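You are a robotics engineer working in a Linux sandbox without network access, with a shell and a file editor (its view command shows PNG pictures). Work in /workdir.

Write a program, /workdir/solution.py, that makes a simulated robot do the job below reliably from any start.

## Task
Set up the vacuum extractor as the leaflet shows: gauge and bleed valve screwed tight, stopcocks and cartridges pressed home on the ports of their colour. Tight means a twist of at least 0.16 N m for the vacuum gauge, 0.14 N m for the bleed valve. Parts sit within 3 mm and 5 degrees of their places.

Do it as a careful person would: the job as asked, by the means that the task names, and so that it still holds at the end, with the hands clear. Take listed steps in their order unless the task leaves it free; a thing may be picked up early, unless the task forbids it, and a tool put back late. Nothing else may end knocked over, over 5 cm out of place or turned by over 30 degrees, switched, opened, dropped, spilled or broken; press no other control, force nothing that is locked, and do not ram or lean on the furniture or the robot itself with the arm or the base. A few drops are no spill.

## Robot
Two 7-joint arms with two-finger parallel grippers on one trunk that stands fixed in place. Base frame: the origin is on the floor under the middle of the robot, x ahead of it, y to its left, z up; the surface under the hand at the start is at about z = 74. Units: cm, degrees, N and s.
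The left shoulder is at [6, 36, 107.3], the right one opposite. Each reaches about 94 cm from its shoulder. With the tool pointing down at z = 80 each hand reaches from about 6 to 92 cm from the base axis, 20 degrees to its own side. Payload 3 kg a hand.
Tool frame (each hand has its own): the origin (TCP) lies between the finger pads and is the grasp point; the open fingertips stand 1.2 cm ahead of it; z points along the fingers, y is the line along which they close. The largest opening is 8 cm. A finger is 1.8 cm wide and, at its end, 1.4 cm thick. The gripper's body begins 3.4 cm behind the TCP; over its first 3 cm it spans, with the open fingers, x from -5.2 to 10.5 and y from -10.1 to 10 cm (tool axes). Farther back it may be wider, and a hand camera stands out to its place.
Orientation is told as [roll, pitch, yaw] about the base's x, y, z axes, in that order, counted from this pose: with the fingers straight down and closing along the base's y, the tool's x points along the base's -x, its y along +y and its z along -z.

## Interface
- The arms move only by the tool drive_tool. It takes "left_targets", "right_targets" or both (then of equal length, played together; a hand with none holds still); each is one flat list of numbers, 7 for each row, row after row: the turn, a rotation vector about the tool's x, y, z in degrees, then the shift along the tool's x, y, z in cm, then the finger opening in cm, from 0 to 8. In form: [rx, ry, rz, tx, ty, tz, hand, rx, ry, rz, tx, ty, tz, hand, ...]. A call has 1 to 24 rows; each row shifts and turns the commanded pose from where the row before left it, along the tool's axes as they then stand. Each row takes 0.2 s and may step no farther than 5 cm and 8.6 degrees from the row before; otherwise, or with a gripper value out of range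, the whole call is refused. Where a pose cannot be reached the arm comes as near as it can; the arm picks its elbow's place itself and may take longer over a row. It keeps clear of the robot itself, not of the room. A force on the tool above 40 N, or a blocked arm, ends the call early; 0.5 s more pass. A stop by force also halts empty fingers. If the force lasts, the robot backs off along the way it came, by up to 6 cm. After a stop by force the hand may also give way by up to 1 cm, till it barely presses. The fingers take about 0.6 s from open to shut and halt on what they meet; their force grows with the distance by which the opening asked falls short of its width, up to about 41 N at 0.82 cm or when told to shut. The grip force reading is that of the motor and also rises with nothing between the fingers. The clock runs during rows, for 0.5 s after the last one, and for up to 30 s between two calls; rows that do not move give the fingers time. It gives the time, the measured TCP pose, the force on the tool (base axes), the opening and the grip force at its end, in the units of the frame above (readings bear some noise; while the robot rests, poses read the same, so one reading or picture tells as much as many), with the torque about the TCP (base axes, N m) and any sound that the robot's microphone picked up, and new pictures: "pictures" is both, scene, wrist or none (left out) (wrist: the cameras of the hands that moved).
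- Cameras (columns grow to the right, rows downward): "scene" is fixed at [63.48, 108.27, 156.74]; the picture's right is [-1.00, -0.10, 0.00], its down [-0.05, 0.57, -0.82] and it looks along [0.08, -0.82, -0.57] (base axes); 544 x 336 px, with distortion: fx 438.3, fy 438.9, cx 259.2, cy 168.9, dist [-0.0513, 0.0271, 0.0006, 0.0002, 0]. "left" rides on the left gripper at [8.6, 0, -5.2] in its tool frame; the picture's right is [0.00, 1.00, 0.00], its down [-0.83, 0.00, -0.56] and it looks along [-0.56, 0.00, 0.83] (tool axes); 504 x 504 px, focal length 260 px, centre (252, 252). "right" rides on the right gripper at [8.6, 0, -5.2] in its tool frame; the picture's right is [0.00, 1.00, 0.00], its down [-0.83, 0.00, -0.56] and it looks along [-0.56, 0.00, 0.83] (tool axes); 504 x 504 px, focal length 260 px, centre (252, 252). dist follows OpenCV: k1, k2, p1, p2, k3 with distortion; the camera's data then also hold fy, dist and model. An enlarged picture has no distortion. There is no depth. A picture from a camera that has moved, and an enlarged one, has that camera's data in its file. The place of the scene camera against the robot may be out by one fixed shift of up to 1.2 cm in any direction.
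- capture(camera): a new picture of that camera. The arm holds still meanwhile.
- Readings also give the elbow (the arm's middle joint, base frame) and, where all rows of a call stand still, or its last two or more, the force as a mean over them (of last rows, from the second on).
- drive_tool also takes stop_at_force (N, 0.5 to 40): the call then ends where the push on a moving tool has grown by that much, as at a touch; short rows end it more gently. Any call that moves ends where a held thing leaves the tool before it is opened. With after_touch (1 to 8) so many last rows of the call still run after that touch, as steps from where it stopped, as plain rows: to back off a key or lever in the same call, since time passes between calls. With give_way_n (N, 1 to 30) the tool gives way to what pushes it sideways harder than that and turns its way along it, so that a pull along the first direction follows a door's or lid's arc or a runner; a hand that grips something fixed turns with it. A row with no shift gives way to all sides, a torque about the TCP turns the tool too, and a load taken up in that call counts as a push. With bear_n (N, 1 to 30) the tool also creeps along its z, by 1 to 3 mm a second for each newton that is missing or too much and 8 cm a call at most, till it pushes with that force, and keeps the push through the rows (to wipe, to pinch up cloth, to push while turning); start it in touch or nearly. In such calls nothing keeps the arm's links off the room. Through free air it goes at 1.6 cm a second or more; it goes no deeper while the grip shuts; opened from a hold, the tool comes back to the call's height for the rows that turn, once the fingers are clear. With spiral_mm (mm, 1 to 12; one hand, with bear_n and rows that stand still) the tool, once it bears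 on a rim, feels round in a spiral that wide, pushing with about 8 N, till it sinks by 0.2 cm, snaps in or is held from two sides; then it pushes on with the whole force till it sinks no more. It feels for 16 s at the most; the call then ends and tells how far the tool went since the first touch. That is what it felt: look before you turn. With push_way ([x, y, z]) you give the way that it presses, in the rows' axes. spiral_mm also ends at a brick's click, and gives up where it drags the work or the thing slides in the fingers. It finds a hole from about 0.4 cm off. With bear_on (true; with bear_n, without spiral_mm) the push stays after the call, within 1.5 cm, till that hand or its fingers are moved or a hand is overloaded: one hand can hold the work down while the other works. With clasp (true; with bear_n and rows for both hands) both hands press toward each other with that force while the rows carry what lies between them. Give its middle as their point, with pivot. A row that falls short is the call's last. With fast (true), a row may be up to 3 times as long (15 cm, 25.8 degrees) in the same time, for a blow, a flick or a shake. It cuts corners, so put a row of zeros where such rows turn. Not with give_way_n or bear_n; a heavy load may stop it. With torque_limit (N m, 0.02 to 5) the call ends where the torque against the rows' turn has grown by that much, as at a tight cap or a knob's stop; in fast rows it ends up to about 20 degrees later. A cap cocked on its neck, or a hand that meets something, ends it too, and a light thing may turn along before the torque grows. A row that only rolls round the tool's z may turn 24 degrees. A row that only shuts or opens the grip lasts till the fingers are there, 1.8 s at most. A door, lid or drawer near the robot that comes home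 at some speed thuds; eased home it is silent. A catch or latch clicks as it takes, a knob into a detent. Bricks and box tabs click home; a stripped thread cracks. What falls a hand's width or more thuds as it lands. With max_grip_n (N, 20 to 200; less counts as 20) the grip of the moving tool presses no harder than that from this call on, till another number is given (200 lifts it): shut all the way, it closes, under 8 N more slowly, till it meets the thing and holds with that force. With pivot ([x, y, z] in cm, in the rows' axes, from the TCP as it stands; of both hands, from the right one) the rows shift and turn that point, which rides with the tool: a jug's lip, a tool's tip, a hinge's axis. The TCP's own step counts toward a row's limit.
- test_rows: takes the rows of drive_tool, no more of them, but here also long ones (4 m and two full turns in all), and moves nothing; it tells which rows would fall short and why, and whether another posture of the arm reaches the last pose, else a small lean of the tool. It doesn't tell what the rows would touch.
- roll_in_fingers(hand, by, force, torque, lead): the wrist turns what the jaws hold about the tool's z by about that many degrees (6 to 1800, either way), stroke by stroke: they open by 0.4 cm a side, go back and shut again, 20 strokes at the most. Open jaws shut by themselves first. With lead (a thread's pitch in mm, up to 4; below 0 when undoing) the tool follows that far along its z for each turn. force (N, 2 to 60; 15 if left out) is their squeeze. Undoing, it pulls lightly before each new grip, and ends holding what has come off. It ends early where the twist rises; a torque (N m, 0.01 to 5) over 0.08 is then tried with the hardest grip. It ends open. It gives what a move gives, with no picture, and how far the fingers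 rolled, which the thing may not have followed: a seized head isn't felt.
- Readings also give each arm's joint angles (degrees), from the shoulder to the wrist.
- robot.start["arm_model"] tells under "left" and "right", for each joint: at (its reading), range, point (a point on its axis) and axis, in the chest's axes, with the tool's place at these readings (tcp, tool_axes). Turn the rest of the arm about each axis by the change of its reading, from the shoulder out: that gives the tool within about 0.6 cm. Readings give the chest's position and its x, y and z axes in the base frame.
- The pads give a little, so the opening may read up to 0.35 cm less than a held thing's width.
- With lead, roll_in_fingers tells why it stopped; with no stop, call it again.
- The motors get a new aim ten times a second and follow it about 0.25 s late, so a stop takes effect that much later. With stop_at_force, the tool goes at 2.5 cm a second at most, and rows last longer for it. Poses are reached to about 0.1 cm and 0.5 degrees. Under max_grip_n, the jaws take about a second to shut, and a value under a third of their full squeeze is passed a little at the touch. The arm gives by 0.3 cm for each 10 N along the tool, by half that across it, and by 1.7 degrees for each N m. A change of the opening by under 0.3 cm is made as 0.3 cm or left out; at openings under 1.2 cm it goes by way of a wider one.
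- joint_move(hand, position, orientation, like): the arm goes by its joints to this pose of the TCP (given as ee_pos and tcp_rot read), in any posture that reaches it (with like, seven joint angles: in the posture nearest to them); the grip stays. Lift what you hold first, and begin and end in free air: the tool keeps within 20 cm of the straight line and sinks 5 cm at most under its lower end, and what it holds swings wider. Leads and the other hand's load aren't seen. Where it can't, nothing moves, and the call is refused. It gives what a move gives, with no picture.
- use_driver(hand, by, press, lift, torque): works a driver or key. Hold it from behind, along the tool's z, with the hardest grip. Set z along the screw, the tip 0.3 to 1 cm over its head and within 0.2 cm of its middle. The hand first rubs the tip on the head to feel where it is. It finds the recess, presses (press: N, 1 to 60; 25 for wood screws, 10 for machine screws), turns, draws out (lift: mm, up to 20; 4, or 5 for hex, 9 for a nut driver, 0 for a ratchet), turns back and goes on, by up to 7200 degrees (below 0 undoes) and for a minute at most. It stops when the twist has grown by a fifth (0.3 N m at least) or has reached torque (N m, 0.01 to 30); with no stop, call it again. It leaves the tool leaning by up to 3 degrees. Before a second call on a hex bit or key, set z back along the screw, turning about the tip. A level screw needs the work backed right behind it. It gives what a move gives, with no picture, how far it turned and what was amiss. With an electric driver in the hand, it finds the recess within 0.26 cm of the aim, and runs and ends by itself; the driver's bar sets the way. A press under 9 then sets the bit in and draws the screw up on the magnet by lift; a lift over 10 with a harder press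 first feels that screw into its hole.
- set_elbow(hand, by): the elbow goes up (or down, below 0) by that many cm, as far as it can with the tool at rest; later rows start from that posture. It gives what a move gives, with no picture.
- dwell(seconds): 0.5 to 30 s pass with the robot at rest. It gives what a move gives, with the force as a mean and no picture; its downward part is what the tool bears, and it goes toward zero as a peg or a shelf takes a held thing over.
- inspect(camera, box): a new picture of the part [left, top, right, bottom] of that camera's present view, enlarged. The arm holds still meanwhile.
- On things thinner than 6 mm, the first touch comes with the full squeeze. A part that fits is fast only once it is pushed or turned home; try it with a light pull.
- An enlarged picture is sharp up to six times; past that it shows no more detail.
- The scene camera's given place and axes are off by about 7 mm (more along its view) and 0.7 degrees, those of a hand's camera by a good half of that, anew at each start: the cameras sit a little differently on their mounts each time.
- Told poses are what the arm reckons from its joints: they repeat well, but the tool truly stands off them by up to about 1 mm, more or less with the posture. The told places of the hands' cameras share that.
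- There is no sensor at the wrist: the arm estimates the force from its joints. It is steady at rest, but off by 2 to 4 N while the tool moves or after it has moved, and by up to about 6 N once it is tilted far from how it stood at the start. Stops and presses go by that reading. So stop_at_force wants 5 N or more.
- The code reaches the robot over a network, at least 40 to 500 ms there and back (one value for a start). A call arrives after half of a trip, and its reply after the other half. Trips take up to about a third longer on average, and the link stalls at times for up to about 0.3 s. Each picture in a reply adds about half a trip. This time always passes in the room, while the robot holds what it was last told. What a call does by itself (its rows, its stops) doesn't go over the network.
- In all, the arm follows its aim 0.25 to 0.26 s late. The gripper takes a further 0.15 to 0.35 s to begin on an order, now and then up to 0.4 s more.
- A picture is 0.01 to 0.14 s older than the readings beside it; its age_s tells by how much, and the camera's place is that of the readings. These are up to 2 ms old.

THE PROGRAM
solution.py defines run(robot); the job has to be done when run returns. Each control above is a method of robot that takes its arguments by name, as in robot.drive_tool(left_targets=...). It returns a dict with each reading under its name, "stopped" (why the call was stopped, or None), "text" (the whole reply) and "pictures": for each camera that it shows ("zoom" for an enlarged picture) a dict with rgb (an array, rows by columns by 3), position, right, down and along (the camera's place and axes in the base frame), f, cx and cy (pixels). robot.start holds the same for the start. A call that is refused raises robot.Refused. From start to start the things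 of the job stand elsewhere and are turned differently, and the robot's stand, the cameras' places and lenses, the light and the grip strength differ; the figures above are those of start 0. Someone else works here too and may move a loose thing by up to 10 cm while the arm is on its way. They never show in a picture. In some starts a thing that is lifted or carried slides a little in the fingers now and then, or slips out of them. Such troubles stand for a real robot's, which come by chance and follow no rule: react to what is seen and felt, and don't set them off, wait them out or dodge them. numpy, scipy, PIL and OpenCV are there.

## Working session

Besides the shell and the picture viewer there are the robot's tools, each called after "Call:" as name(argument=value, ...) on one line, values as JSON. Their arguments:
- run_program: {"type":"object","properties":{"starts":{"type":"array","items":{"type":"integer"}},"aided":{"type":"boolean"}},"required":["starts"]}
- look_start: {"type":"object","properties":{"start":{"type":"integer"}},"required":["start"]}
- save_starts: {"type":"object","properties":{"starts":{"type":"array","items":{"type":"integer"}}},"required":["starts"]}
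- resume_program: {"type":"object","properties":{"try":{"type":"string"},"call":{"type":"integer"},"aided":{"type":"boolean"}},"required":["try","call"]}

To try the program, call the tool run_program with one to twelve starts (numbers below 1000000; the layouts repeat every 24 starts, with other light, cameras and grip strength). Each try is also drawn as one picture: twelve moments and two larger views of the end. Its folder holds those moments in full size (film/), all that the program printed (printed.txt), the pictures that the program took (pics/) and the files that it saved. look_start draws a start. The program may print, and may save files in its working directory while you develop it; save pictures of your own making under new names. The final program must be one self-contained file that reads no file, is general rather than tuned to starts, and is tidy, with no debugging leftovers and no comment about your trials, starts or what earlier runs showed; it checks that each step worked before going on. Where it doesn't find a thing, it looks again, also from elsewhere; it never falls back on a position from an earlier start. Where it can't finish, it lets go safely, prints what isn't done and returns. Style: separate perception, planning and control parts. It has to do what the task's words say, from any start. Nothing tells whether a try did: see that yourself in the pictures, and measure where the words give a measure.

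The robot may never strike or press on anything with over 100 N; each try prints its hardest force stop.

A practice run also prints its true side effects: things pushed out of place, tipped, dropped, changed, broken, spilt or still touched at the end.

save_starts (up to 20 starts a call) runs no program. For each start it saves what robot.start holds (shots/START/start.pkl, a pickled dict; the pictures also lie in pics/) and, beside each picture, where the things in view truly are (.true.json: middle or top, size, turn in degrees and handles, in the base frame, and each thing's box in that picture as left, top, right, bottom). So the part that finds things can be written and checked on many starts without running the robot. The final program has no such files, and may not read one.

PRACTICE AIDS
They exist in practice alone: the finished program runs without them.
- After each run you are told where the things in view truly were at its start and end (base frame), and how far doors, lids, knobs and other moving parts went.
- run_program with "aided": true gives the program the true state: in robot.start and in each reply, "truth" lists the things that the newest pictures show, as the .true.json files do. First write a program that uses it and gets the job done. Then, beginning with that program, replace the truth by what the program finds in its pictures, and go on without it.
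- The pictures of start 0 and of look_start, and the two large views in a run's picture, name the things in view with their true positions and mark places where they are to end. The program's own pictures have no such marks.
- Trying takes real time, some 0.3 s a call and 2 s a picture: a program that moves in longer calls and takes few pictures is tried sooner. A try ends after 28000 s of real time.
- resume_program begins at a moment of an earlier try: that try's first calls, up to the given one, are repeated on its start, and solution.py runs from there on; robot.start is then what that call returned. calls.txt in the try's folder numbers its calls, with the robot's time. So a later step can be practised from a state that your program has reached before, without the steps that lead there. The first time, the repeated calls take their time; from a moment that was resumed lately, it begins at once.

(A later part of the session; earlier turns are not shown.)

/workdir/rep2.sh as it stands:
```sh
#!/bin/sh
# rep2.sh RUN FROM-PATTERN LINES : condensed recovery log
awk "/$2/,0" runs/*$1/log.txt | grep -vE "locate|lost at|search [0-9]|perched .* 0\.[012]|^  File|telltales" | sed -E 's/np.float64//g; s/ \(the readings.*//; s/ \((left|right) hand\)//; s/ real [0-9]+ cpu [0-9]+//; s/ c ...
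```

```bash
cd /workdir && ./rep2.sh 057_start100 "== gauge" 60 220 | head -120
```

```text
== gauge call 70 t 155
  [19] measure gauge 0.74 (70.52 34.51 74.64 | yaw -106.56 tilt 0.06) rot [ 0.06 -0.05 -0.  ] 
    grasp gauge o 3.87 call 78
  [21] measure_held gauge 0.80 (64.40 14.99 90.46 | yaw -70.04 tilt 1.03) rot [ 1.16  0.36 -0.02] 
  [22] measure_seat lid 0.79 (68.07 5.20 83.28 | yaw -69.92 tilt 0.04) rot [ 0. -0.  0.] 
    drive {'stop_at_force': 6}  call 85 t 180.7 [64.41, 14.95, 91.02] [1.1, -0.5, -60.0] F [0.6, 0.1, -0.5] Tz 0.07 o 3.87 41.4 row 4: touch 
    inserted lid (0.05 0.01 0.36 | yaw -0.21 tilt 0.19) lean 1 yaw -60 o 3.87
    roll_ {'by': 1080, 'force': 15, 'torque': 0.34, 'lead': 1.0} 187.0 call 86 t 219.7 [64.31, 14.83, 91.05] [-0.8, -0.1, 89.8] F [0.7, 0.5, 1.4] Tz -0.04 o 3.89 20.0 the arm has no room for the strokes 
the gauge does not get tight
== find gauge call 87 t 222
    !short 12.76 cm 71.3 deg [ 66.2   4.5 102.5] [-5. 14.  0. 20.] margin 6.7 time: 223.6 left_ee_pos: [64.4, 15.11, 95.69] left_tcp_rot: [-1.0, -0.3, 89.9] left_ft_force: [-0.2, -0.9, -2.7] left_wrist_torque: [0.17, -0.
    !short 8.84 cm 60.1 deg [ 58.7  17.1 102.3] [   0.    0.    0. -210.] margin 1.6 time: 227.2 left_ee_pos: [64.39, 15.12, 95.83] left_tcp_rot: [-1.0, -0.3, 89.9] left_ft_force: [0.3, -0.1, -1.5] left_wrist_torque: [0.
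    !short 6.13 cm 149.9 deg [ 64.4  15.  102.3] [  0.   0.   0. -60.] margin 16.4 time: 228.5 left_ee_pos: [64.4, 15.13, 96.2] left_tcp_rot: [-1.0, -0.3, 89.9] left_ft_force: [1.0, 1.3, 0.6] left_wrist_torque: [-0.15, 0
  [24] perched gauge 0.72 (64.35 15.00 87.76 | yaw -69.51 tilt 0.74) off [-0.01 -0.04  0.37]
  FOUND gauge on lid mid [64.3 15.  89.7] (64.35 15.00 87.76 | dir 138 tilt 0.7) truth [([64.2, 15.0, 89.7], 102.0, 0)]
    !short 2.53 cm 149.9 deg [64.3 15.  98.9] [ -0.  -1.  -0. -60.] margin 17.6 time: 230.8 left_ee_pos: [64.39, 15.11, 96.33] left_tcp_rot: [-1.0, -0.3, 90.4] left_ft_force: [0.1, 1.0, 1.8] left_wrist_torque: [-0.07, -0
    !short 1.94 cm 149.9 deg [64.3 15.  94.4] [ -1.  -1.  -0. -60.] margin 18.4 time: 232.2 left_ee_pos: [64.39, 15.11, 96.32] left_tcp_rot: [-1.0, -0.3, 90.4] left_ft_force: [0.3, 0.8, 1.5] left_wrist_torque: [-0.06, 0.
  [27] measure gauge 0.77 (64.35 14.99 87.79 | yaw -69.54 tilt 0.59) rot [-0.06  0.15  0.01] 
    !short 3.23 cm 149.9 deg [64.3 15.  93.1] [ -0.  -0.  -0. -60.] margin 18.5 time: 233.2 left_ee_pos: [64.39, 15.11, 96.32] left_tcp_rot: [-1.0, -0.3, 90.4] left_ft_force: [0.1, 0.9, 1.8] left_wrist_torque: [-0.07, -0
    grasp gauge o 0.0 call 104
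the fingers did not close on the gauge as they should
== find gauge call 106 t 240
    !short 10.89 cm 71.5 deg [ 66.1   4.5 102.5] [-5. 14.  0. 21.] margin 6.8 time: 241.5 left_ee_pos: [64.4, 15.12, 100.52] left_tcp_rot: [-1.0, -0.3, 90.4] left_ft_force: [0.3, 1.7, -0.7] left_wrist_torque: [-0.13, -0.
    !short 6.29 cm 59.6 deg [ 58.7  17.1 102.4] [   0.    0.    0. -210.] margin 1.6 time: 244.7 left_ee_pos: [64.4, 15.13, 100.51] left_tcp_rot: [-1.0, -0.3, 90.4] left_ft_force: [0.2, 1.7, -0.8] left_wrist_torque: [-0.
    !short 1.75 cm 179.6 deg [ 64.4  15.  102.4] [  0.   0.   0. -90.] margin 16.4 time: 246.8 left_ee_pos: [64.39, 15.1, 100.61] left_tcp_rot: [-1.0, -0.3, 90.4] left_ft_force: [1.5, 1.3, -1.3] left_wrist_torque: [-0.06
  [29] perched gauge 0.73 (64.34 14.99 87.81 | yaw -69.53 tilt 0.30) off [-0.02 -0.05  0.39]
  FOUND gauge on lid mid [64.3 15.  89.7] (64.34 14.99 87.81 | dir 101 tilt 0.3) truth [([64.2, 15.0, 89.7], 102.0, 0)]
    !short 1.71 cm 179.9 deg [64.3 15.  98.9] [ -0.  -0.  -0. -90.] margin 17.4 time: 249.9 left_ee_pos: [64.39, 15.1, 100.62] left_tcp_rot: [-1.0, -0.3, 90.4] left_ft_force: [1.5, 1.4, -1.1] left_wrist_torque: [-0.08, 0
    !short 6.21 cm 180.0 deg [64.3 15.  94.4] [ -0.  -0.  -0. -90.] margin 18.2 time: 251.4 left_ee_pos: [64.39, 15.1, 100.62] left_tcp_rot: [-1.0, -0.3, 90.4] left_ft_force: [1.6, 1.4, -1.2] left_wrist_torque: [-0.09, 0
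  [32] measure gauge 0.77 (64.35 14.99 87.81 | yaw -69.56 tilt 0.33) rot [-0.   -0.02 -0.  ] 
    !short 7.51 cm 180.0 deg [64.3 15.  93.1] [ -0.  -0.  -0. -90.] margin 18.4 time: 252.4 left_ee_pos: [64.39, 15.1, 100.62] left_tcp_rot: [-1.0, -0.3, 90.4] left_ft_force: [1.5, 1.3, -1.2] left_wrist_torque: [-0.07, 0
    grasp gauge o 0.0 call 125
the fingers did not close on the gauge as they should
== find gauge call 127 t 259
    !short 10.90 cm 71.5 deg [ 66.1   4.5 102.5] [-5. 14.  0. 21.] margin 6.8 time: 260.5 left_ee_pos: [64.37, 15.09, 104.61] left_tcp_rot: [-1.0, -0.3, 90.4] left_ft_force: [-0.9, 0.4, 1.1] left_wrist_torque: [-0.05, 0.
    !short 6.37 cm 59.6 deg [ 58.7  17.1 102.4] [   0.    0.    0. -210.] margin 1.6 time: 264.0 left_ee_pos: [64.37, 15.09, 104.61] left_tcp_rot: [-1.0, -0.3, 90.4] left_ft_force: [-0.9, 0.5, 1.3] left_wrist_torque: [-0
    !short 2.25 cm 179.6 deg [ 64.4  15.  102.4] [  0.   0.   0. -90.] margin 16.4 time: 266.2 left_ee_pos: [64.37, 15.09, 104.61] left_tcp_rot: [-1.0, -0.3, 90.4] left_ft_force: [-0.8, 0.5, 1.3] left_wrist_torque: [-0.0
  [34] perched gauge 0.74 (64.37 14.98 87.83 | yaw -69.52 tilt 0.38) off [-0.02 -0.04  0.41]
  FOUND gauge on lid mid [64.4 15.  89.8] (64.37 14.98 87.83 | dir 102 tilt 0.4) truth [([64.2, 15.0, 89.7], 102.0, 0)]
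    !short 5.68 cm 119.9 deg [64.4 15.  98.9] [ -0.  -0.  -0. -30.] margin 17.3 time: 268.4 left_ee_pos: [64.37, 15.09, 104.61] left_tcp_rot: [-1.0, -0.3, 90.4] left_ft_force: [-1.1, 0.7, 1.1] left_wrist_torque: [-0.07, 
    !short 10.17 cm 120.0 deg [64.4 15.  94.4] [ -0.  -0.  -0. -30.] margin 18.2 time: 269.8 left_ee_pos: [64.37, 15.09, 104.61] left_tcp_rot: [-1.0, -0.3, 90.4] left_ft_force: [-1.0, 0.6, 1.1] left_wrist_torque: [-0.07,
  [37] measure gauge 0.74 (64.37 14.98 87.84 | yaw -69.58 tilt 0.39) rot [ 0.02 -0.01  0.01] 
    !short 11.47 cm 120.0 deg [64.4 15.  93.1] [ -0.  -0.  -0. -30.] margin 18.4 time: 270.8 left_ee_pos: [64.37, 15.09, 104.61] left_tcp_rot: [-1.0, -0.3, 90.4] left_ft_force: [-1.0, 0.7, 1.1] left_wrist_torque: [-0.09,
    grasp gauge o 0.0 call 145
the fingers did not close on the gauge as they should
== find gauge call 147 t 278
    !short 11.55 cm 71.9 deg [ 66.1   4.5 102.5] [-5. 14.  0. 20.] margin 6.8 time: 278.8 left_ee_pos: [64.35, 15.22, 106.49] left_tcp_rot: [-0.5, -0.4, 90.9] left_ft_force: [1.8, 0.6, -2.9] left_wrist_torque: [-0.01, 0.
    !short 7.19 cm 59.1 deg [ 58.8  17.  102.4] [   0.    0.    0. -210.] margin 1.6 time: 282.4 left_ee_pos: [64.35, 15.22, 106.49] left_tcp_rot: [-0.5, -0.4, 90.9] left_ft_force: [1.6, 0.4, -2.8] left_wrist_torque: [0.
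    !short 4.13 cm 150.9 deg [ 64.4  15.  102.4] [  0.   0.   0. -60.] margin 16.4 time: 283.8 left_ee_pos: [64.35, 15.22, 106.49] left_tcp_rot: [-0.5, -0.4, 90.9] left_ft_force: [1.7, 0.5, -2.9] left_wrist_torque: [0.0,
  [39] perched gauge 0.75 (64.37 14.96 87.81 | yaw -69.57 tilt 0.32) off [-0.03 -0.04  0.39]
  FOUND gauge on lid mid [64.4 15.  89.8] (64.37 14.96 87.81 | dir 112 tilt 0.3) truth [([64.2, 15.0, 89.7], 102.0, 0)]
    !short 7.58 cm 149.5 deg [64.4 15.  98.9] [  -0.   -0.   -0. -120.] margin 17.3 time: 287.0 left_ee_pos: [64.35, 15.22, 106.49] left_tcp_rot: [-0.5, -0.4, 90.9] left_ft_force: [1.7, 0.4, -2.8] left_wrist_torque: [0.0
    !short 12.07 cm 149.5 deg [64.4 15.  94.4] [  -0.   -0.   -0. -120.] margin 18.2 time: 289.2 left_ee_pos: [64.35, 15.22, 106.49] left_tcp_rot: [-0.5, -0.4, 90.9] left_ft_force: [1.7, 0.5, -2.9] left_wrist_torque: [0.
  [42] measure gauge 0.77 (64.37 14.96 87.82 | yaw -69.60 tilt 0.32) rot [-0. -0. -0.] 
    !short 13.37 cm 149.5 deg [64.4 15.  93.1] [  -0.   -0.   -0. -120.] margin 18.4 time: 291.0 left_ee_pos: [64.35, 15.22, 106.49] left_tcp_rot: [-0.5, -0.4, 90.9] left_ft_force: [1.6, 0.5, -2.8] left_wrist_torque: [0.
    grasp gauge o 0.0 call 168
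the fingers did not close on the gauge as they should
== find gauge call 170 t 298
    !short 12.40 cm 71.8 deg [ 66.1   4.5 102.5] [-5. 14.  0. 20.] margin 6.8 time: 299.5 left_ee_pos: [64.32, 15.23, 108.45] left_tcp_rot: [-0.6, -0.3, 90.8] left_ft_force: [0.0, 1.4, -0.5] left_wrist_torque: [-0.17, -0
    !short 8.42 cm 59.2 deg [ 58.8  17.  102.4] [   0.    0.    0. -210.] margin 1.6 time: 302.7 left_ee_pos: [64.32, 15.23, 108.45] left_tcp_rot: [-0.6, -0.3, 90.8] left_ft_force: [0.1, 1.4, -0.6] left_wrist_torque: [-0
```

```bash
cd /workdir && wc -l src/*.py && cat src/5_job.py
```

```text
  483 src/1_geometry.py
  446 src/2_perception.py
  420 src/3_planning.py
  112 src/4_control.py
  634 src/5_job.py
 2095 total


# ======================================================================
# The job
# ======================================================================

class Workplace:
    """The two arms and the things known to be round them."""

    def __init__(self, robot):
        readings = dict(robot.start)
        self.arms = {side: Arm(robot, side, readings) for side in SIGN}
        self.things = []

    def every(self, kind):
        return [thing for thing in self.things if thing.kind == kind]

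    def the(self, kind):
        return self.every(kind)[0]

    def others(self, *things):
        left_out = [part for thing in things for part in thing.family]
        return [thing for thing in self.things if thing not in left_out and not thing.lost]

    def travel(self, arm, goal):
        for other in self.arms.values():
            if other is not arm:
                self.park(other)
        self.follow_route(arm, within_reach(goal, arm.side))

    def park(self, arm):
        rest = tool_at((52, 42 * SIGN[arm.side], 110), -30 * SIGN[arm.side])
        if apart(arm.pose, rest)[0] > 2:
            self.follow_route(arm, rest)

    def follow_route(self, arm, goal):
        body = np.vstack([hand_shape(max(arm.jaws, arm.opening)).skin(1.2)]
                         + [apply(part.local, part.shape.skin(1.0)) for part in arm.load])
        floor = BENCH + (TANK_RIM + 1.5 if level_distance(arm.pose, goal) > 5 else 0)
        arm.move(*route(arm.pose, goal, arm.side, body, self.others(*arm.load), floor))


# What stands on each side of the bench; the first thing serves to calibrate that side's camera.
STANDS = {"left": ("rack", "tank", "tube holder", "fitting holder"),
          "right": ("lid", "stopcock holder", "cartridge holder")}
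# The agreement from which one picture is enough to tell where a thing stands.
SURE = {"tank": 0.42, "rack": 0.62, "lid": 0.68, "tube holder": 0.45, "fitting holder": 0.5,
        "stopcock holder": 0.64, "cartridge holder": 0.6}


class Scout(Workplace):
    """Moves the hand cameras about to find and measure things."""

    def view(self, arm, thing, points=None):
        return arm.look(points, screens_of(self.others(thing)))

    def search(self, arm, things, middle, spans):
        """Looks for standing things round a place, from one viewpoint after another."""
        if any(part.kind in LONG for part in arm.load):
            arm = self.arms[OTHER[arm.side]]
        sightings, sign = {thing: [] for thing in things}, SIGN[arm.side]
        known = self.others(*things, *arm.load)
        x, y = np.clip(middle[0] - 2, 55, 71), sign * np.clip(sign * middle[1], 6, 45)
        for dx, dy, yaw in ((0, 0, 0), (-4, 7, -50), (-7, -3, 35), (-8, 4, -120)):
            self.travel(arm, tool_at((x + dx, y + sign * dy, 109), sign * yaw, 15))
            view = arm.look(None, screens_of(arm.load))
            for thing, earlier in list(sightings.items()):
                found = [(mark, pose) for mark, pose in search_bench(view, thing.whole, middle, spans)
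                         if clearance(apply(standing(pose), thing.shape.skin(1.0)) + (0, 0, 0.5), known) > -0.4]
                mark, pose = found[0] if found else (0, thing.pose)
                if mark > SURE[thing.kind] or any(mark > 0.3 and apart(pose, seen)[0] < 1.5 for seen in earlier):
                    thing.pose = standing(facing_like(pose, thing.pose))
                    del sightings[thing]
                earlier.append(pose)
            if not sightings:
                return
        raise Trouble(f"the {next(iter(sightings))} is not to be found")

    def survey(self, arm):
        """Calibrates the arm's camera on one thing, then finds the other things on its side."""
        landmark, *things = (Thing(kind, frame(yaw=-90)) for kind in STANDS[arm.side])
        for thing in things:
            for kind, place in STOCK.get(thing.kind, ()):
                Thing(kind, thing.pose @ frame(*place), thing)
        region = (73, 19 * SIGN[arm.side]), (22, 28)
        for _ in range(4):
            self.search(arm, [landmark], *region)
            if self.calibrate(arm, landmark):
                break
        else:
            raise Trouble(f"the {arm.side} camera could not be calibrated")
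        self.things.append(landmark)
        self.search(arm, things, *region)
        self.things += [part for thing in things for part in thing.family]

    def calibrate(self, arm, thing):
        groups, poses = [], []
        for height, yaws in ((24, (0, -90, -180)), (16, (-180, -90))):
            groups.append([])
            for yaw in yaws:
                self.travel(arm, tool_at(thing.pose[:3, 3] + (0, 0, height), yaw * SIGN[arm.side]))
                view = arm.look()
                mark, pose = fit_uncalibrated(view, thing.shape, thing.pose)
                if mark < 0.5:
                    return False
                groups[-1].append(view)
                poses.append(pose)
        correction, pose = calibrate(groups, thing.shape, poses)
        if min(agreement([view], thing.shape, pose) for group in groups for view in group) < 0.5:
            return False
        arm.correction, thing.pose = correction, pose
        return True

    def locate(self, arm, thing):
        """Measures where a thing stands, with all that it bears, near its known place."""
        whole = thing.whole
        view = self.view(arm, thing, apply(thing.pose, whole.corners * (1.1, 1.3, 1)))
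        mark, thing.pose = fit_standing(view, whole, thing.pose)
        if thing.kind in STOCK and mark < 0.7:
            # A row of like parts also matches fairly well one slot off.
            shifted = max((fit_standing(view, whole, thing.pose @ frame(x)) for x in (-4.5, 4.5)), key=first)
            if shifted[0] > mark + 0.1:
                mark, thing.pose = shifted
        if thing.kind == "tank" and not thing.load:
            thing.pose = fit([view], feet_shape(), thing.pose, STANDING)
        return mark, view

    def sight(self, arm, thing, viewpoint):
        """Measures a standing thing from a viewpoint, given in its frame; looks farther if it seems to have gone."""
        needed = 0.45 if thing.kind in STOCK else SURE[thing.kind]
        for _ in range(4):
            self.travel(arm, upright(thing.pose) @ viewpoint)
            before = thing.pose
            mark, view = self.locate(arm, thing)
            if mark < needed:
                thing.pose, needed = before, 0.25
                self.search(arm, [thing], before[:2, 3], (13, 13))
                if apart(before, thing.pose)[0] > 1.5:
                    raise Moved(f"the {thing} has been moved")
            elif apart(before, thing.pose)[0] < 1.2:
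                return view
        raise Trouble(f"the {thing} does not keep its place")

    def locate_label(self, arm, before):
        """The pose of the closed tank by its label alone: where the lid has it, or else where it stood before."""
        tank = self.the("tank")
        self.travel(arm, tank.pose @ tool_at((0, -11, 16), 90))
        view = self.view(arm, tank, np.vstack([apply(pose, label_shape().points) for pose in (tank.pose, before)]))
        return best_fit([view], label_shape(), [tank.pose, before], STANDING, 0.4)[1]

    def measure(self, arm, part):
        """Measures from close by where a part rests."""
        view = self.view(arm, part, apply(part.pose, part.shape.corners))
        mark, part.pose = best_fit([view], part.shape, [part.pose], (0.3, 0.3, 0.03, 0.3, 0.3, 2), 0.15)
        return mark, view

    def measure_held(self, arm, part, grips):
        """Measures how a part lies in the fingers, from guesses at that in the tool frame."""
        view = self.view(arm, part, apply(part.pose, part.shape.corners + (0, 0, -0.5)))
        mark, pose = max((fit_held(view, part.shape, arm.pose @ grip, arm.pose) for grip in grips), key=first)
        if mark > 0.3:
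            part.pose = pose
        return mark, view

    def measure_seat(self, arm, seat):
        """Measures from close by where a seat's base lies round its mouth."""
        base, shape, trust = seat.base, seat.base.whole, (0.3, 0.3, 0.02, 0.05, 0.05, 0.2)
        if base.kind in SLOT_RADIUS:
            shape.ring(*seat.spot[:2, 3], base.shape.height, SLOT_RADIUS[base.kind], 48)
            trust = (0.15, 0.15, 0.15, 0.05, 0.05, 0.2)
        mouth = upright(raised(seat.pose, seat.depth))
        view = self.view(arm, base, apply(mouth, Shape().ring(0, 0, 0, 2.5).points))
        mark, base.pose = best_fit([view], shape, [base.pose], trust, 0.15, mouth)
        return mark, view

    def measure_seated(self, arm, part):
        view = self.view(arm, part, apply(part.pose, part.shape.corners))
        rough = candidates([view], part.shape, [part.pose], (0.6, 0.6), 0.06)
        mark, part.pose = best_fit([view], part.shape, [part.pose, *rough], (0.3, 0.3, 0.15, 2, 2, 5), 0.2)
        return mark, view

    def read_colours(self, arm, kind):
        holder = self.the(f"{kind} holder")
        for yaw in (90, 130, 50, 90):
            with suppress(Moved):
                view = self.sight(arm, holder, tool_at((0, -2, 20), yaw, 15))
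                for part in holder.load:
                    part.colour = part_colour(view, part, part.pose)
            if {part.colour for part in self.every(kind)} == set(COLOURS):
                return
        raise Trouble(f"the colours in the {holder} are not clear")

    def read_ports(self, arm):
        """Tells the lid's ends apart by the brass boss; gives the place of each colour's port."""
        lid = self.the("lid")
        for yaw in (0, 40, -40, 0):
            with suppress(Moved):
                view = self.sight(arm, lid, tool_at((0, 0, 19), yaw + np.copysign(90, -yaw_of(lid.pose))))
                brass, black = (view.colours(apply(lid.pose, Shape().ring(x, 0, BOSS_TOP, 0.86).points)).sum()
                                for x in BOSSES.values())
                if black > brass:
                    lid.pose = lid.pose @ turn(0, 0, 180)
                ports = {ring_colour(view, lid.pose, x, LID_TOP, 0.95): x for x in PORTS}
                if set(ports) == set(COLOURS):
                    return ports
        raise Trouble("the colours of the ports are not clear")


# The agreement from which several pictures are enough to tell how a part lies, where that is more than usual.
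LIKELY = {"rack": 0.62, "lid": 0.6, "gauge": 0.52}


class Finder(Scout):
    """Looks for parts that have got lost."""

    def find(self, part, seat):
        """Finds a part in its seat, in a slot near the place where it was lost, or else lying about."""
        found = part.kind in LONG and self.find_long(part)
        places = feasible((level_distance(part.pose, place.pose), place) for place in (seat, *free_slots(part))
                          if not found or apart(part.pose, place.pose)[0] < 1.5)
        found |= any(self.find_perched(part, place) for distance, place in places if distance < 15)
        if not found and (part.fast or part.kind in LONG or not self.find_fallen(part)):
            raise Impasse(f"the {part} is not to be found")
        part.lost = False

    def two_views(self, part, points):
        """Pictures of the points from two sides, by the part's own hand unless they lie far over."""
        own = SIDE[part.kind]
        arm = self.arms[own if SIGN[own] * points[:, 1].mean() > -10 else OTHER[own]]
        views = []
        for tool in plan_views(points, arm.side, self.others(part)):
            self.travel(arm, tool)
            views.append(self.view(arm, part, points))
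        return views

    def find_perched(self, part, seat):
        """Tells whether the part stands in the seat."""
        stand = seat.base.root
        for _ in range(2):
            with suppress(Trouble):
                self.sight(self.arms[SIDE[part.kind]], stand, tool_at((0, -2, stand.whole.height + 14), 90, 15))
                break
        views = self.two_views(part, apply(seat.pose, part.shape.corners))
        mark, pose = fit_perched(views, part, seat.pose)
        sits = apart(pose, seat.pose)[0] < seat.play + 0.15 and tilt_of(pose) < 5
        if mark > 0.3 and sits and colour_fits(views, part, pose):
            part.put(pose, seat.base)
        return part.carrier is seat.base

    def overviews(self, part):
        """Pictures of the bench from above, first round the place where the part was lost."""
        own = SIDE[part.kind]
        for side in (own, OTHER[own]):
            sign = SIGN[side]
            y = np.clip(sign * part.pose[1, 3], 8, 40)
            for x, y, yaw in ((70, y, 0), (67, y, -90), (68, 12, -170), (62, 45, -60)):
                self.travel(self.arms[side], tool_at((x, sign * y, 109), sign * yaw, 15))
                yield self.view(self.arms[side], part)

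    def find_fallen(self, part):
        """Tells whether a small part has been found lying about."""
        things, tried = self.others(part), []
        for overview in self.overviews(part):
            for point in telltales(overview, part, things, 3):
                if all(np.linalg.norm(point - other) > 1.5 for other in tried):
                    tried.append(point)
                    views = self.two_views(part, point + Shape().ring(0, 0, 0, part.shape.height).points)
                    if self.settle_on(part, views, fit_fallen(views, part, point, overview.eye)):
                        return True
        return False

    def find_long(self, part):
        """Tells whether the rack or the lid has been found, upright or askew."""
        overviews = self.overviews(part)
        for pair in zip(overviews, overviews):
            mark, pose = search_bench(pair[0], part.shape, part.pose[:2, 3], (18, 18))[0]
            if mark > SURE[part.kind]:
                part.pose = standing(facing_like(pose, part.pose))
                return True
            marks, poses = zip(*search_askew(pair, part))
            if marks[0] > 0.55:
                views = [*pair, *self.two_views(part, apply(poses[0], part.shape.corners))]
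                if self.settle_on(part, views, fit_askew(views, part.shape, poses[:3])):
                    return True
        return False

    def settle_on(self, part, views, fits):
        """Takes the best of the fits, given as (agreement, pose), that can be the part; tells whether there is one."""
        solid = [thing for thing in self.others(part) if thing is not part.home]
        options = []
        for mark, pose in fits:
            skin = apply(pose, part.shape.skin())
            over_bench = skin[skin[:, 0] >= min(FRONT, np.median(skin[:, 0]))]
            sunk = max(0, -0.12 - clearance(over_bench, solid, from_above=False))
            if part.kind in COLOURED:
                mark += 0.1 * any(part_colour(view, part, pose) == (part.colour or "yellow") for view in views)
< truncated lines 303-306 >
...           part.pose = cheapest(options)[1]
        return bool(options)


# The wrist's twist for each thread, which lies above the part's by the friction of the joint.
THREADS = {"gauge": 0.34, "valve": 0.27}
PUSH_FITS = ("stopcock", "cartridge")


class Handler(Finder):
    """Takes parts up and puts them down."""

    def take(self, arm, part, seat):
        """Grasps a part that stands ready, so that it can go to the seat."""
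        hold, stand = plan_pick(part, seat, arm.side, self.others(part)), part.root
        arm.jaws = OPENING[part.kind]
        if tilt_of(stand.pose) < 2 and stand.pose[2, 3] < BENCH + 0.5:
            over = inv(stand.pose) @ part.pose @ hold
            self.sight(arm, stand, raised(over, max(8, 15 - over[2, 3])))
        else:
            self.travel(arm, short_of(part.pose @ hold, 8))
        self.seize(arm, part, hold, WIDTH[part.kind] - 0.45, WIDTH[part.kind] + 0.25)

    def seize(self, arm, part, hold, narrowest, widest):
        """From above a part: measures it once more, then grasps it at the hold, a tool pose in its frame."""
        part.bad_holds.append(hold)
        before = part.pose
        arm.move(*[short_of(before @ hold, 3.5)] * 2)
        mark, view = self.measure(arm, part)
        if mark < 0.3 or not colour_fits([view], part, part.pose):
            raise Trouble(f"the {part} is not in its place")
        spin = yaw_of(inv(before) @ part.pose)
        if abs(spin) > 8 and part.carrier is not None:
            raise Moved(f"the {part} is turned otherwise than it seemed")
        goal = part.pose @ turn(0, 0, -spin * has_fallen_over(part)) @ hold
        arm.move(short_of(goal, 2.2))
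        if arm.feel(goal, step=1, stop_at_force=7) and apart(arm.pose, goal)[0] > 0.25:
            raise Trouble(f"the fingers met the {part} too early")
        arm.grasp(part, narrowest, widest)
        part.bad_holds.pop()

    def bring(self, arm, part, seat):
        """Carries the held part to the mouth of a seat."""
        base, stand = seat.base, seat.base.root
        over = raised(seat.pose @ inv(part.local), seat.depth + 2)
        if base.kind not in STOCK:
            self.sight(arm, stand, inv(stand.pose) @ over @ frame(-7 if part.kind in LONG else 0))
        if base.kind in STOCK or part.kind in LONG:
            self.travel(arm, raised(seat.pose @ inv(part.local), seat.depth + 2))
        if self.measure_held(arm, part, [part.local])[0] < (0.5 if part.kind in LONG else 0.3):
            raise Trouble(f"it is not clear how the {part} lies in the fingers")
        if part.kind in LONG:
            way = [pose @ inv(part.local) for pose in corner_first(raised(seat.pose, seat.depth), arm.side)]
            arm.move(way[0])
            arm.feel(*(tool for tool in way for _ in range(2)), step=0.3, stop_at_force=22)
        else:
            self.measure_seat(arm, seat)
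            arm.move(raised(seat.pose @ inv(part.local), seat.depth + 0.5))

    def insert(self, arm, part, seat, grope=False):
        """Lowers the held part into the seat with a light push."""
        goal = seat.pose @ inv(part.local)
        arm.heard = ""
        left = self.push_in(arm, seat, goal)
        if grope and left > seat.play:
            arm.drive([np.zeros(6)] * 2, bear_n=8, spiral_mm=3, push_way=(-arm.pose[2, :3]).tolist())
            left = self.push_in(arm, seat, raised(arm.pose, (goal - arm.pose)[2, 3]))
        if left > seat.play and "snap" not in arm.heard:
            arm.rise(max(1, seat.depth + 1 - left))
            raise Trouble(f"the {part} stopped {left:.1f} cm short of its seat")

    def push_in(self, arm, seat, goal):
        """Moves the hand down toward the goal until it touches; gives the way that is left."""
        arm.feel(raised(goal, -seat.push / 20), step=0.5, stop_at_force=seat.push)
        if (arm.pose - goal)[2, 3] > seat.play - 0.2:
            # The hand backs off after a touch, and a thread that has taken would lift the lid with it.
            arm.feel(raised(goal, seat.play - 0.35), step=0.2, stop_at_force=seat.push + 6)
        return (arm.pose - goal)[2, 3]

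    def deliver(self, arm, part, seat):
        """Gets the held part into a seat; gives the seat, turned as the part is, or None if it does not go in."""
        for attempt in range(4):
            tool = plan_place(part.kind, part.local, seat, arm.side, self.others(part))[1]
            if tool is None:
                break
            met = seat._replace(spot=inv(seat.base.pose) @ tool @ part.local)
            try:
                self.bring(arm, part, met)
                self.insert(arm, part, met, attempt > 0 and part.kind not in LONG)
                return met
            except Trouble as trouble:
                if not arm.still_holds():
                    raise
                print(trouble)
        return None

    def press_home(self, arm, part, seat):
        for force in (20, 30):
            if "snap" not in arm.heard:
                arm.feel(raised(arm.pose, -2.4), step=0.15, stop_at_force=force)
        if "snap" not in arm.heard:
            raise Trouble(f"the {part} did not snap home")
        # The hand backs off after a touch; the lid must not hang from it when the fingers open.
        arm.feel(raised(arm.pose, min(0, (seat.pose - part.pose)[2, 3]) - 0.05))

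    def fasten(self, arm, part, seat):
        """Screws or presses the inserted part home, if it is of that kind, and lets go of it."""
        if part.kind in PUSH_FITS:
            self.press_home(arm, part, seat)
        part.put(seat.pose, seat.base)
        if part.kind not in THREADS:
            arm.grip(OPENING[part.kind])
        elif arm.screw(THREADS[part.kind]):
            arm.snug(THREADS[part.kind] + 0.11)
        else:
            raise Trouble(f"the {part} does not get tight")
        part.fast = part.kind in (*THREADS, *PUSH_FITS)
        if part.kind == "cartridge":
            self.unhook(arm, part)
        arm.rise(4)

    def unhook(self, arm, part):
        """Frees and straightens a part that has slid in the fingers, as its flange may stay hooked on an open pad."""
        slide = (arm.pose - part.pose)[2, 3] - GRIPS[part.kind][0]
        if slide > 0.3:
            arm.feel(*[raised(arm.pose, -slide)] * 2, step=0.3)
            arm.grip(0)
            arm.grip(OPENING[part.kind])

    def pick_up(self, part):
        """Takes up a part that has fallen over."""
        side, tool, opening = plan_rescue(part, free_slots(part), self.others(part))
        arm = self.arms[side]
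        arm.jaws = opening
        self.travel(arm, short_of(tool, 6))
        self.seize(arm, part, inv(part.pose) @ tool, 0.3, opening)
        arm.rise(4, 1.0)
        self.measure_held(arm, part, settled_grips(part))

    def set_down(self, arm, part):
        """Stands the held part in a free slot of its holder, or else lays it on the bench."""
        slot = plan_stand(part.kind, part.local, free_slots(part), arm.side, self.others(part))[1]
        if slot is None or self.deliver(arm, part, slot) is None:
            self.travel(arm, raised(plan_lay(part.kind, part.local, arm.side, self.others(part), arm.pose), 3))
            self.lower(arm, part)
        self.abandon(arm, part)

    def lower(self, arm, part):
        """Lowers a part, if it is still held, until it touches what is below."""
        with suppress(Trouble):
            if arm.still_holds():
                arm.feel(raised(arm.pose, BENCH - 0.2 - part.points()[:, 2].min()), step=0.2, stop_at_force=6)

    def abandon(self, arm, part):
        """Opens the fingers and lifts them off a part, whose place is then in doubt."""
        part.put(part.pose, None)
        part.lost = True
        if arm.jaws == 0:
            arm.grip(max(OPENING[part.kind], arm.opening + 0.9))
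        arm.feel(*[raised(arm.pose, 4)] * 2, step=1.5)


TRIES = 10


class Fitter(Handler):
    """Carries out single steps, and mends what goes wrong in them."""

    def draw_tank(self):
        """Draws the tank, unless it stands well, to where both hands reach all its ports."""
        arm, tank = self.arms[SIDE["tank"]], self.the("tank")
        place, slant = plan_tank(tank, self.others(tank)), plan_tank_grip(upright(tank.pose), self.others())
        if slant is None or apart(place, tank.pose)[0] < 1.5:
            return
        arm.jaws, viewpoint = OPENING["tank"], raised(tank_grip(np.eye(4)), 9)
        self.sight(arm, tank, viewpoint)
        try:
            self.carry_tank(arm, tank, place, *slant)
        except Trouble as trouble:
            self.lower(arm, tank)
            self.abandon(arm, tank)
            tank.pose, tank.lost = standing(tank.pose), False
            self.search(arm, [tank], tank.pose[:2, 3], (13, 13))
            raise Moved(trouble) from trouble
        self.sight(arm, tank, viewpoint)

    def carry_tank(self, arm, tank, place, lean, tilt):
        before = upright(tank.pose)
        hold = tank_grip(before, lean, tilt)
        arm.move(*[short_of(hold, 3)] * 2)
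        arm.move(hold, step=1, stop_at_force=8)
        if self.locate(arm, tank)[0] < 0.45 - (abs(lean) + tilt) / 200 or apart(before, tank.pose)[0] > 0.8:
            raise Trouble("the tank is not in its place")
        arm.grasp(tank, 0.3, WIDTH["tank"] + 0.25 + tilt / 25)
        # The pads square the wall between them.
        tank.local, arm.width = inv(tank_grip(np.eye(4), lean)), WIDTH["tank"]
        goal = place @ inv(tank.local)
        arm.move(raised(arm.pose, 0.9), step=0.3)
        body = apply(tank.local, tank.shape.skin(1.0))
        arm.move(*route(raised(hold, 0.9), raised(goal, 0.9), arm.side, body, self.others(tank), BENCH, 1.2), step=1.5)
        arm.move(raised(goal, 0.5))
        arm.move(raised(arm.pose, -0.9), step=0.2)
        tank.put(place, None)
        arm.grip(OPENING["tank"])
        arm.rise(4)

    def install(self, part, base, spot):
        """Fits a part at a spot of its base."""
        seat = Seat(base, spot, *ENTRY[part.kind])
        for attempt in range(TRIES):
            try:
                self.make_ready(part, seat)
                if (attempt > 0 or part.kind in LONG) and self.the("lid").carrier is None:
                    self.draw_tank()
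                self.fit(self.arms[SIDE[part.kind]], part, seat)
                return
            except Impasse:
                raise
            except Moved as trouble:
                print(trouble)
            except Trouble as trouble:
                print(trouble)
                self.regroup(part)
        raise Trouble(f"the {part} could not be fitted")

    def mount(self, part, x, height):
        """Fits a part on the lid; if that then stands elsewhere, makes sure that the tank has gone with it."""
        tank = self.the("tank")
        before = tank.pose
        self.install(part, self.the("lid"), frame(x, 0, height))
        if differ(before, tank.pose) and differ(self.locate_label(self.arms[SIDE[part.kind]], before), tank.pose):
            raise Impasse("the lid has come off the tank")

    def make_ready(self, part, seat):
        """Sees to it that the part's place is known and that it stands there, ready to be taken."""
        for _ in range(5):
            if isinstance(part.carrier, Arm):
                self.set_down(part.carrier, part)
            if part.lost:
                self.find(part, seat)
            if not has_fallen_over(part):
                return
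            self.pick_up(part)
        raise Trouble(f"the {part} could not be stood up")

    def fit(self, arm, part, seat):
        seated = part.carrier is seat.base
        if seated and (part.fast or part.kind not in (*THREADS, *PUSH_FITS)):
            return
        self.take(arm, part, seat)
        if seated and part.kind in THREADS:
            self.insert(arm, part, seat)
        else:
            arm.rise(4, 1.0)
            seat = self.deliver(arm, part, seat)
            if seat is None:
                raise Trouble(f"the {part} does not go in")
        self.fasten(arm, part, seat)
        mark = self.measure_seated(arm, part)[0]
        distance, angle = apart(seat.spot, part.local)
        if mark < 0.3 or distance > 0.45 or angle > 5:
            raise Trouble(f"the {part} does not sit as it should")
        part.local = frame(*part.local[:2, 3], seat.spot[2, 3], yaw_of(part.local)) if part.kind in LONG else seat.spot

    def regroup(self, part):
        """After a mishap: unless the part is still held, draws the hand off it."""
        arm = min(self.arms.values(), key=lambda arm: apart(arm.pose, part.pose)[0])
        if not arm.still_holds():
            self.abandon(arm, part)


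class Job(Fitter):
    """The leaflet's steps."""

    def __init__(self, robot):
        super().__init__(robot)
        self.ports = {}
        self.steps = [("finding the things", self.find_things), ("the rack", self.fit_rack),
                      ("the tubes", self.fit_tubes), ("the lid", self.fit_lid),
                      ("the gauge and the bleed valve", self.screw_fittings),
                      ("the stopcocks", self.fit_stopcocks), ("the cartridges", self.fit_cartridges)]

    def find_things(self):
        self.survey(self.arms["right"])
        self.ports = self.read_ports(self.arms["right"])
        for kind in PUSH_FITS:
            self.read_colours(self.arms["right"], kind)
        self.survey(self.arms["left"])

    def fit_rack(self):
        self.install(self.the("rack"), self.the("tank"), frame(0, 0, TANK_FLOOR))

    def fit_tubes(self):
        for tube, x in zip(self.every("tube"), sorted(PORTS, key=abs)):
            self.install(tube, self.the("rack"), frame(x, 0, RACK_BASE))

    def fit_lid(self):
        self.install(self.the("lid"), self.the("tank"), frame(0, 0, TANK_RIM - LID_UNDERSIDE))

    def screw_fittings(self):
        for kind, x in BOSSES.items():
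            self.mount(self.the(kind), x, BOSS_TOP - STEM)

    def fit_by_colour(self, kind, height):
        for part in sorted(self.every(kind), key=lambda part: self.ports[part.colour]):
            self.mount(part, self.ports[part.colour], height)

    def fit_stopcocks(self):
        self.fit_by_colour("stopcock", STOPCOCK_FOOT)

    def fit_cartridges(self):
        self.fit_by_colour("cartridge", CARTRIDGE_FOOT)

    def leave(self):
        """Puts down what is still held and takes the hands away."""
        for arm in self.arms.values():
            for part in list(arm.load):
                try:
                    self.set_down(arm, part)
                except Trouble:
                    self.lower(arm, part)
                    self.abandon(arm, part)
            with suppress(Trouble):
                self.park(arm)


def run(robot):
    job = Job(robot)
    for index, (_, step) in enumerate(job.steps):
        try:
            step()
        except Exception as trouble:
            print(f"{trouble}; not done: " + ", ".join(name for name, _ in job.steps[index:]))
            break
    job.leave()
```

```bash
cd /workdir && cat src/4_control.py
```

```text
# ======================================================================
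# Control
# ======================================================================

class Arm:
    """One arm with its gripper and camera."""

    def __init__(self, robot, side, readings):
        self.robot, self.side, self.readings = robot, side, readings
        # The opening asked for, the opening at the last grasp, what is held, and the sounds so far.
        self.jaws, self.width, self.load, self.heard = 8.0, 0.0, [], ""
        self.correction = np.eye(4)

    def read(self, name):
        return np.array(self.readings[f"{self.side}_{name}"], float)

    @property
    def pose(self):
        pose = frame(*self.read("ee_pos"))
        pose[:3, :3] = Rotation.from_euler("xyz", self.read("tcp_rot"), degrees=True).as_matrix()
        return pose @ FINGERS_DOWN

    @property
    def opening(self):
        return float(self.read("opening"))

    def call(self, control, **arguments):
        """Gives the reason why the call was stopped, or None."""
        try:
            reply = getattr(self.robot, control)(**arguments)
        except self.robot.Refused as refusal:
            raise Trouble(f"the {self.side} arm refused: {refusal}") from refusal
        self.readings.update(reply)
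        self.heard += str(reply.get("heard", ""))
        return reply["stopped"]

    def drive(self, rows, **options):
        """Plays the rows; tells whether they were stopped."""
        for start in range(0, len(rows), 24):
            targets = [float(value) for row in rows[start:start + 24] for value in (*row, self.jaws)]
            stopped = self.call("drive_tool", **{f"{self.side}_targets": targets}, **options)
            if self.load and self.opening < self.width - 0.3:
                raise Trouble(f"the {self.load[0]} slipped in the fingers")
            if stopped:
                return True
        return False

    def feel(self, *goals, step=4.0, **options):
        """Moves through the poses; tells whether something stopped the hand."""
        poses = [self.pose]
        for goal in goals:
            poses += between(poses[-1], goal, self.side, step)
        steps = [inv(before) @ after for before, after in zip(poses, poses[1:])]
        return self.drive([np.r_[rotvec(one), one[:3, 3]] for one in steps], **options)

    def move(self, *goals, **options):
        if self.feel(*goals, **options):
            raise Trouble(f"the {self.side} hand met something on its way")

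    def rise(self, height, step=1.5):
        self.move(*[raised(self.pose, height)] * 2, step=step)

    def grip(self, opening):
        self.jaws = float(np.clip(opening, 0, 8))
        self.drive([np.zeros(6)] * 6)

    def grasp(self, thing, narrowest, widest):
        self.grip(0)
        if not narrowest < self.opening < widest:
            raise Trouble(f"the fingers did not close on the {thing} as they should")
        self.width = self.opening
        thing.put(thing.pose, self)

    def still_holds(self):
        """Shuts the fingers anew on the load; tells whether it is still between them."""
        if not self.load:
            return False
        self.width = 0.0
        self.grip(0)
        self.width = self.opening
        return self.width > 0.3

    def screw(self, torque):
        """Turns what the fingers hold clockwise, stroke by stroke; tells whether the twist reached the torque."""
        for _ in range(5):
            stopped = self.call("roll_in_fingers", hand=self.side, by=1080, force=15, torque=torque, lead=1.0)
            self.jaws = min(8.0, self.opening)
            if stopped:
                return "rose to the torque" in stopped
        return False

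    def snug(self, torque):
        """A last, slow stroke with the hardest grip, which takes a screwed part up to its stop."""
        opening, degree = self.jaws, np.r_[0, 0, 1.0, 0, 0, 0]
        self.drive([-8 * degree] * 2)
        self.grip(0)
        self.drive([0.6 * degree] * 24, torque_limit=torque)
        self.grip(opening)

    def look(self, points=None, screens=()):
        """A picture of the hand's camera, enlarged round the points."""
        box = [0, 0, 504, 504]
        if points is not None:
            local = apply(inv(self.pose @ MOUNT @ self.correction), points)
            pixels = np.clip(252 + 260 * local[:, :2] / np.maximum(local[:, 2:], 1), 0, 504)
            half = np.clip(np.ptp(pixels, axis=0).max() / 2 + 10, 42, 252)
            middle = np.clip((pixels.min(0) + pixels.max(0)) / 2, half, 504 - half)
            box = [int(value) for value in (*middle - half, *middle + half)]
        picture = self.robot.inspect(camera=self.side, box=box)["pictures"]["zoom"]
        return View(picture, self.correction, [(hand_shape(self.opening), self.pose), *screens])
```

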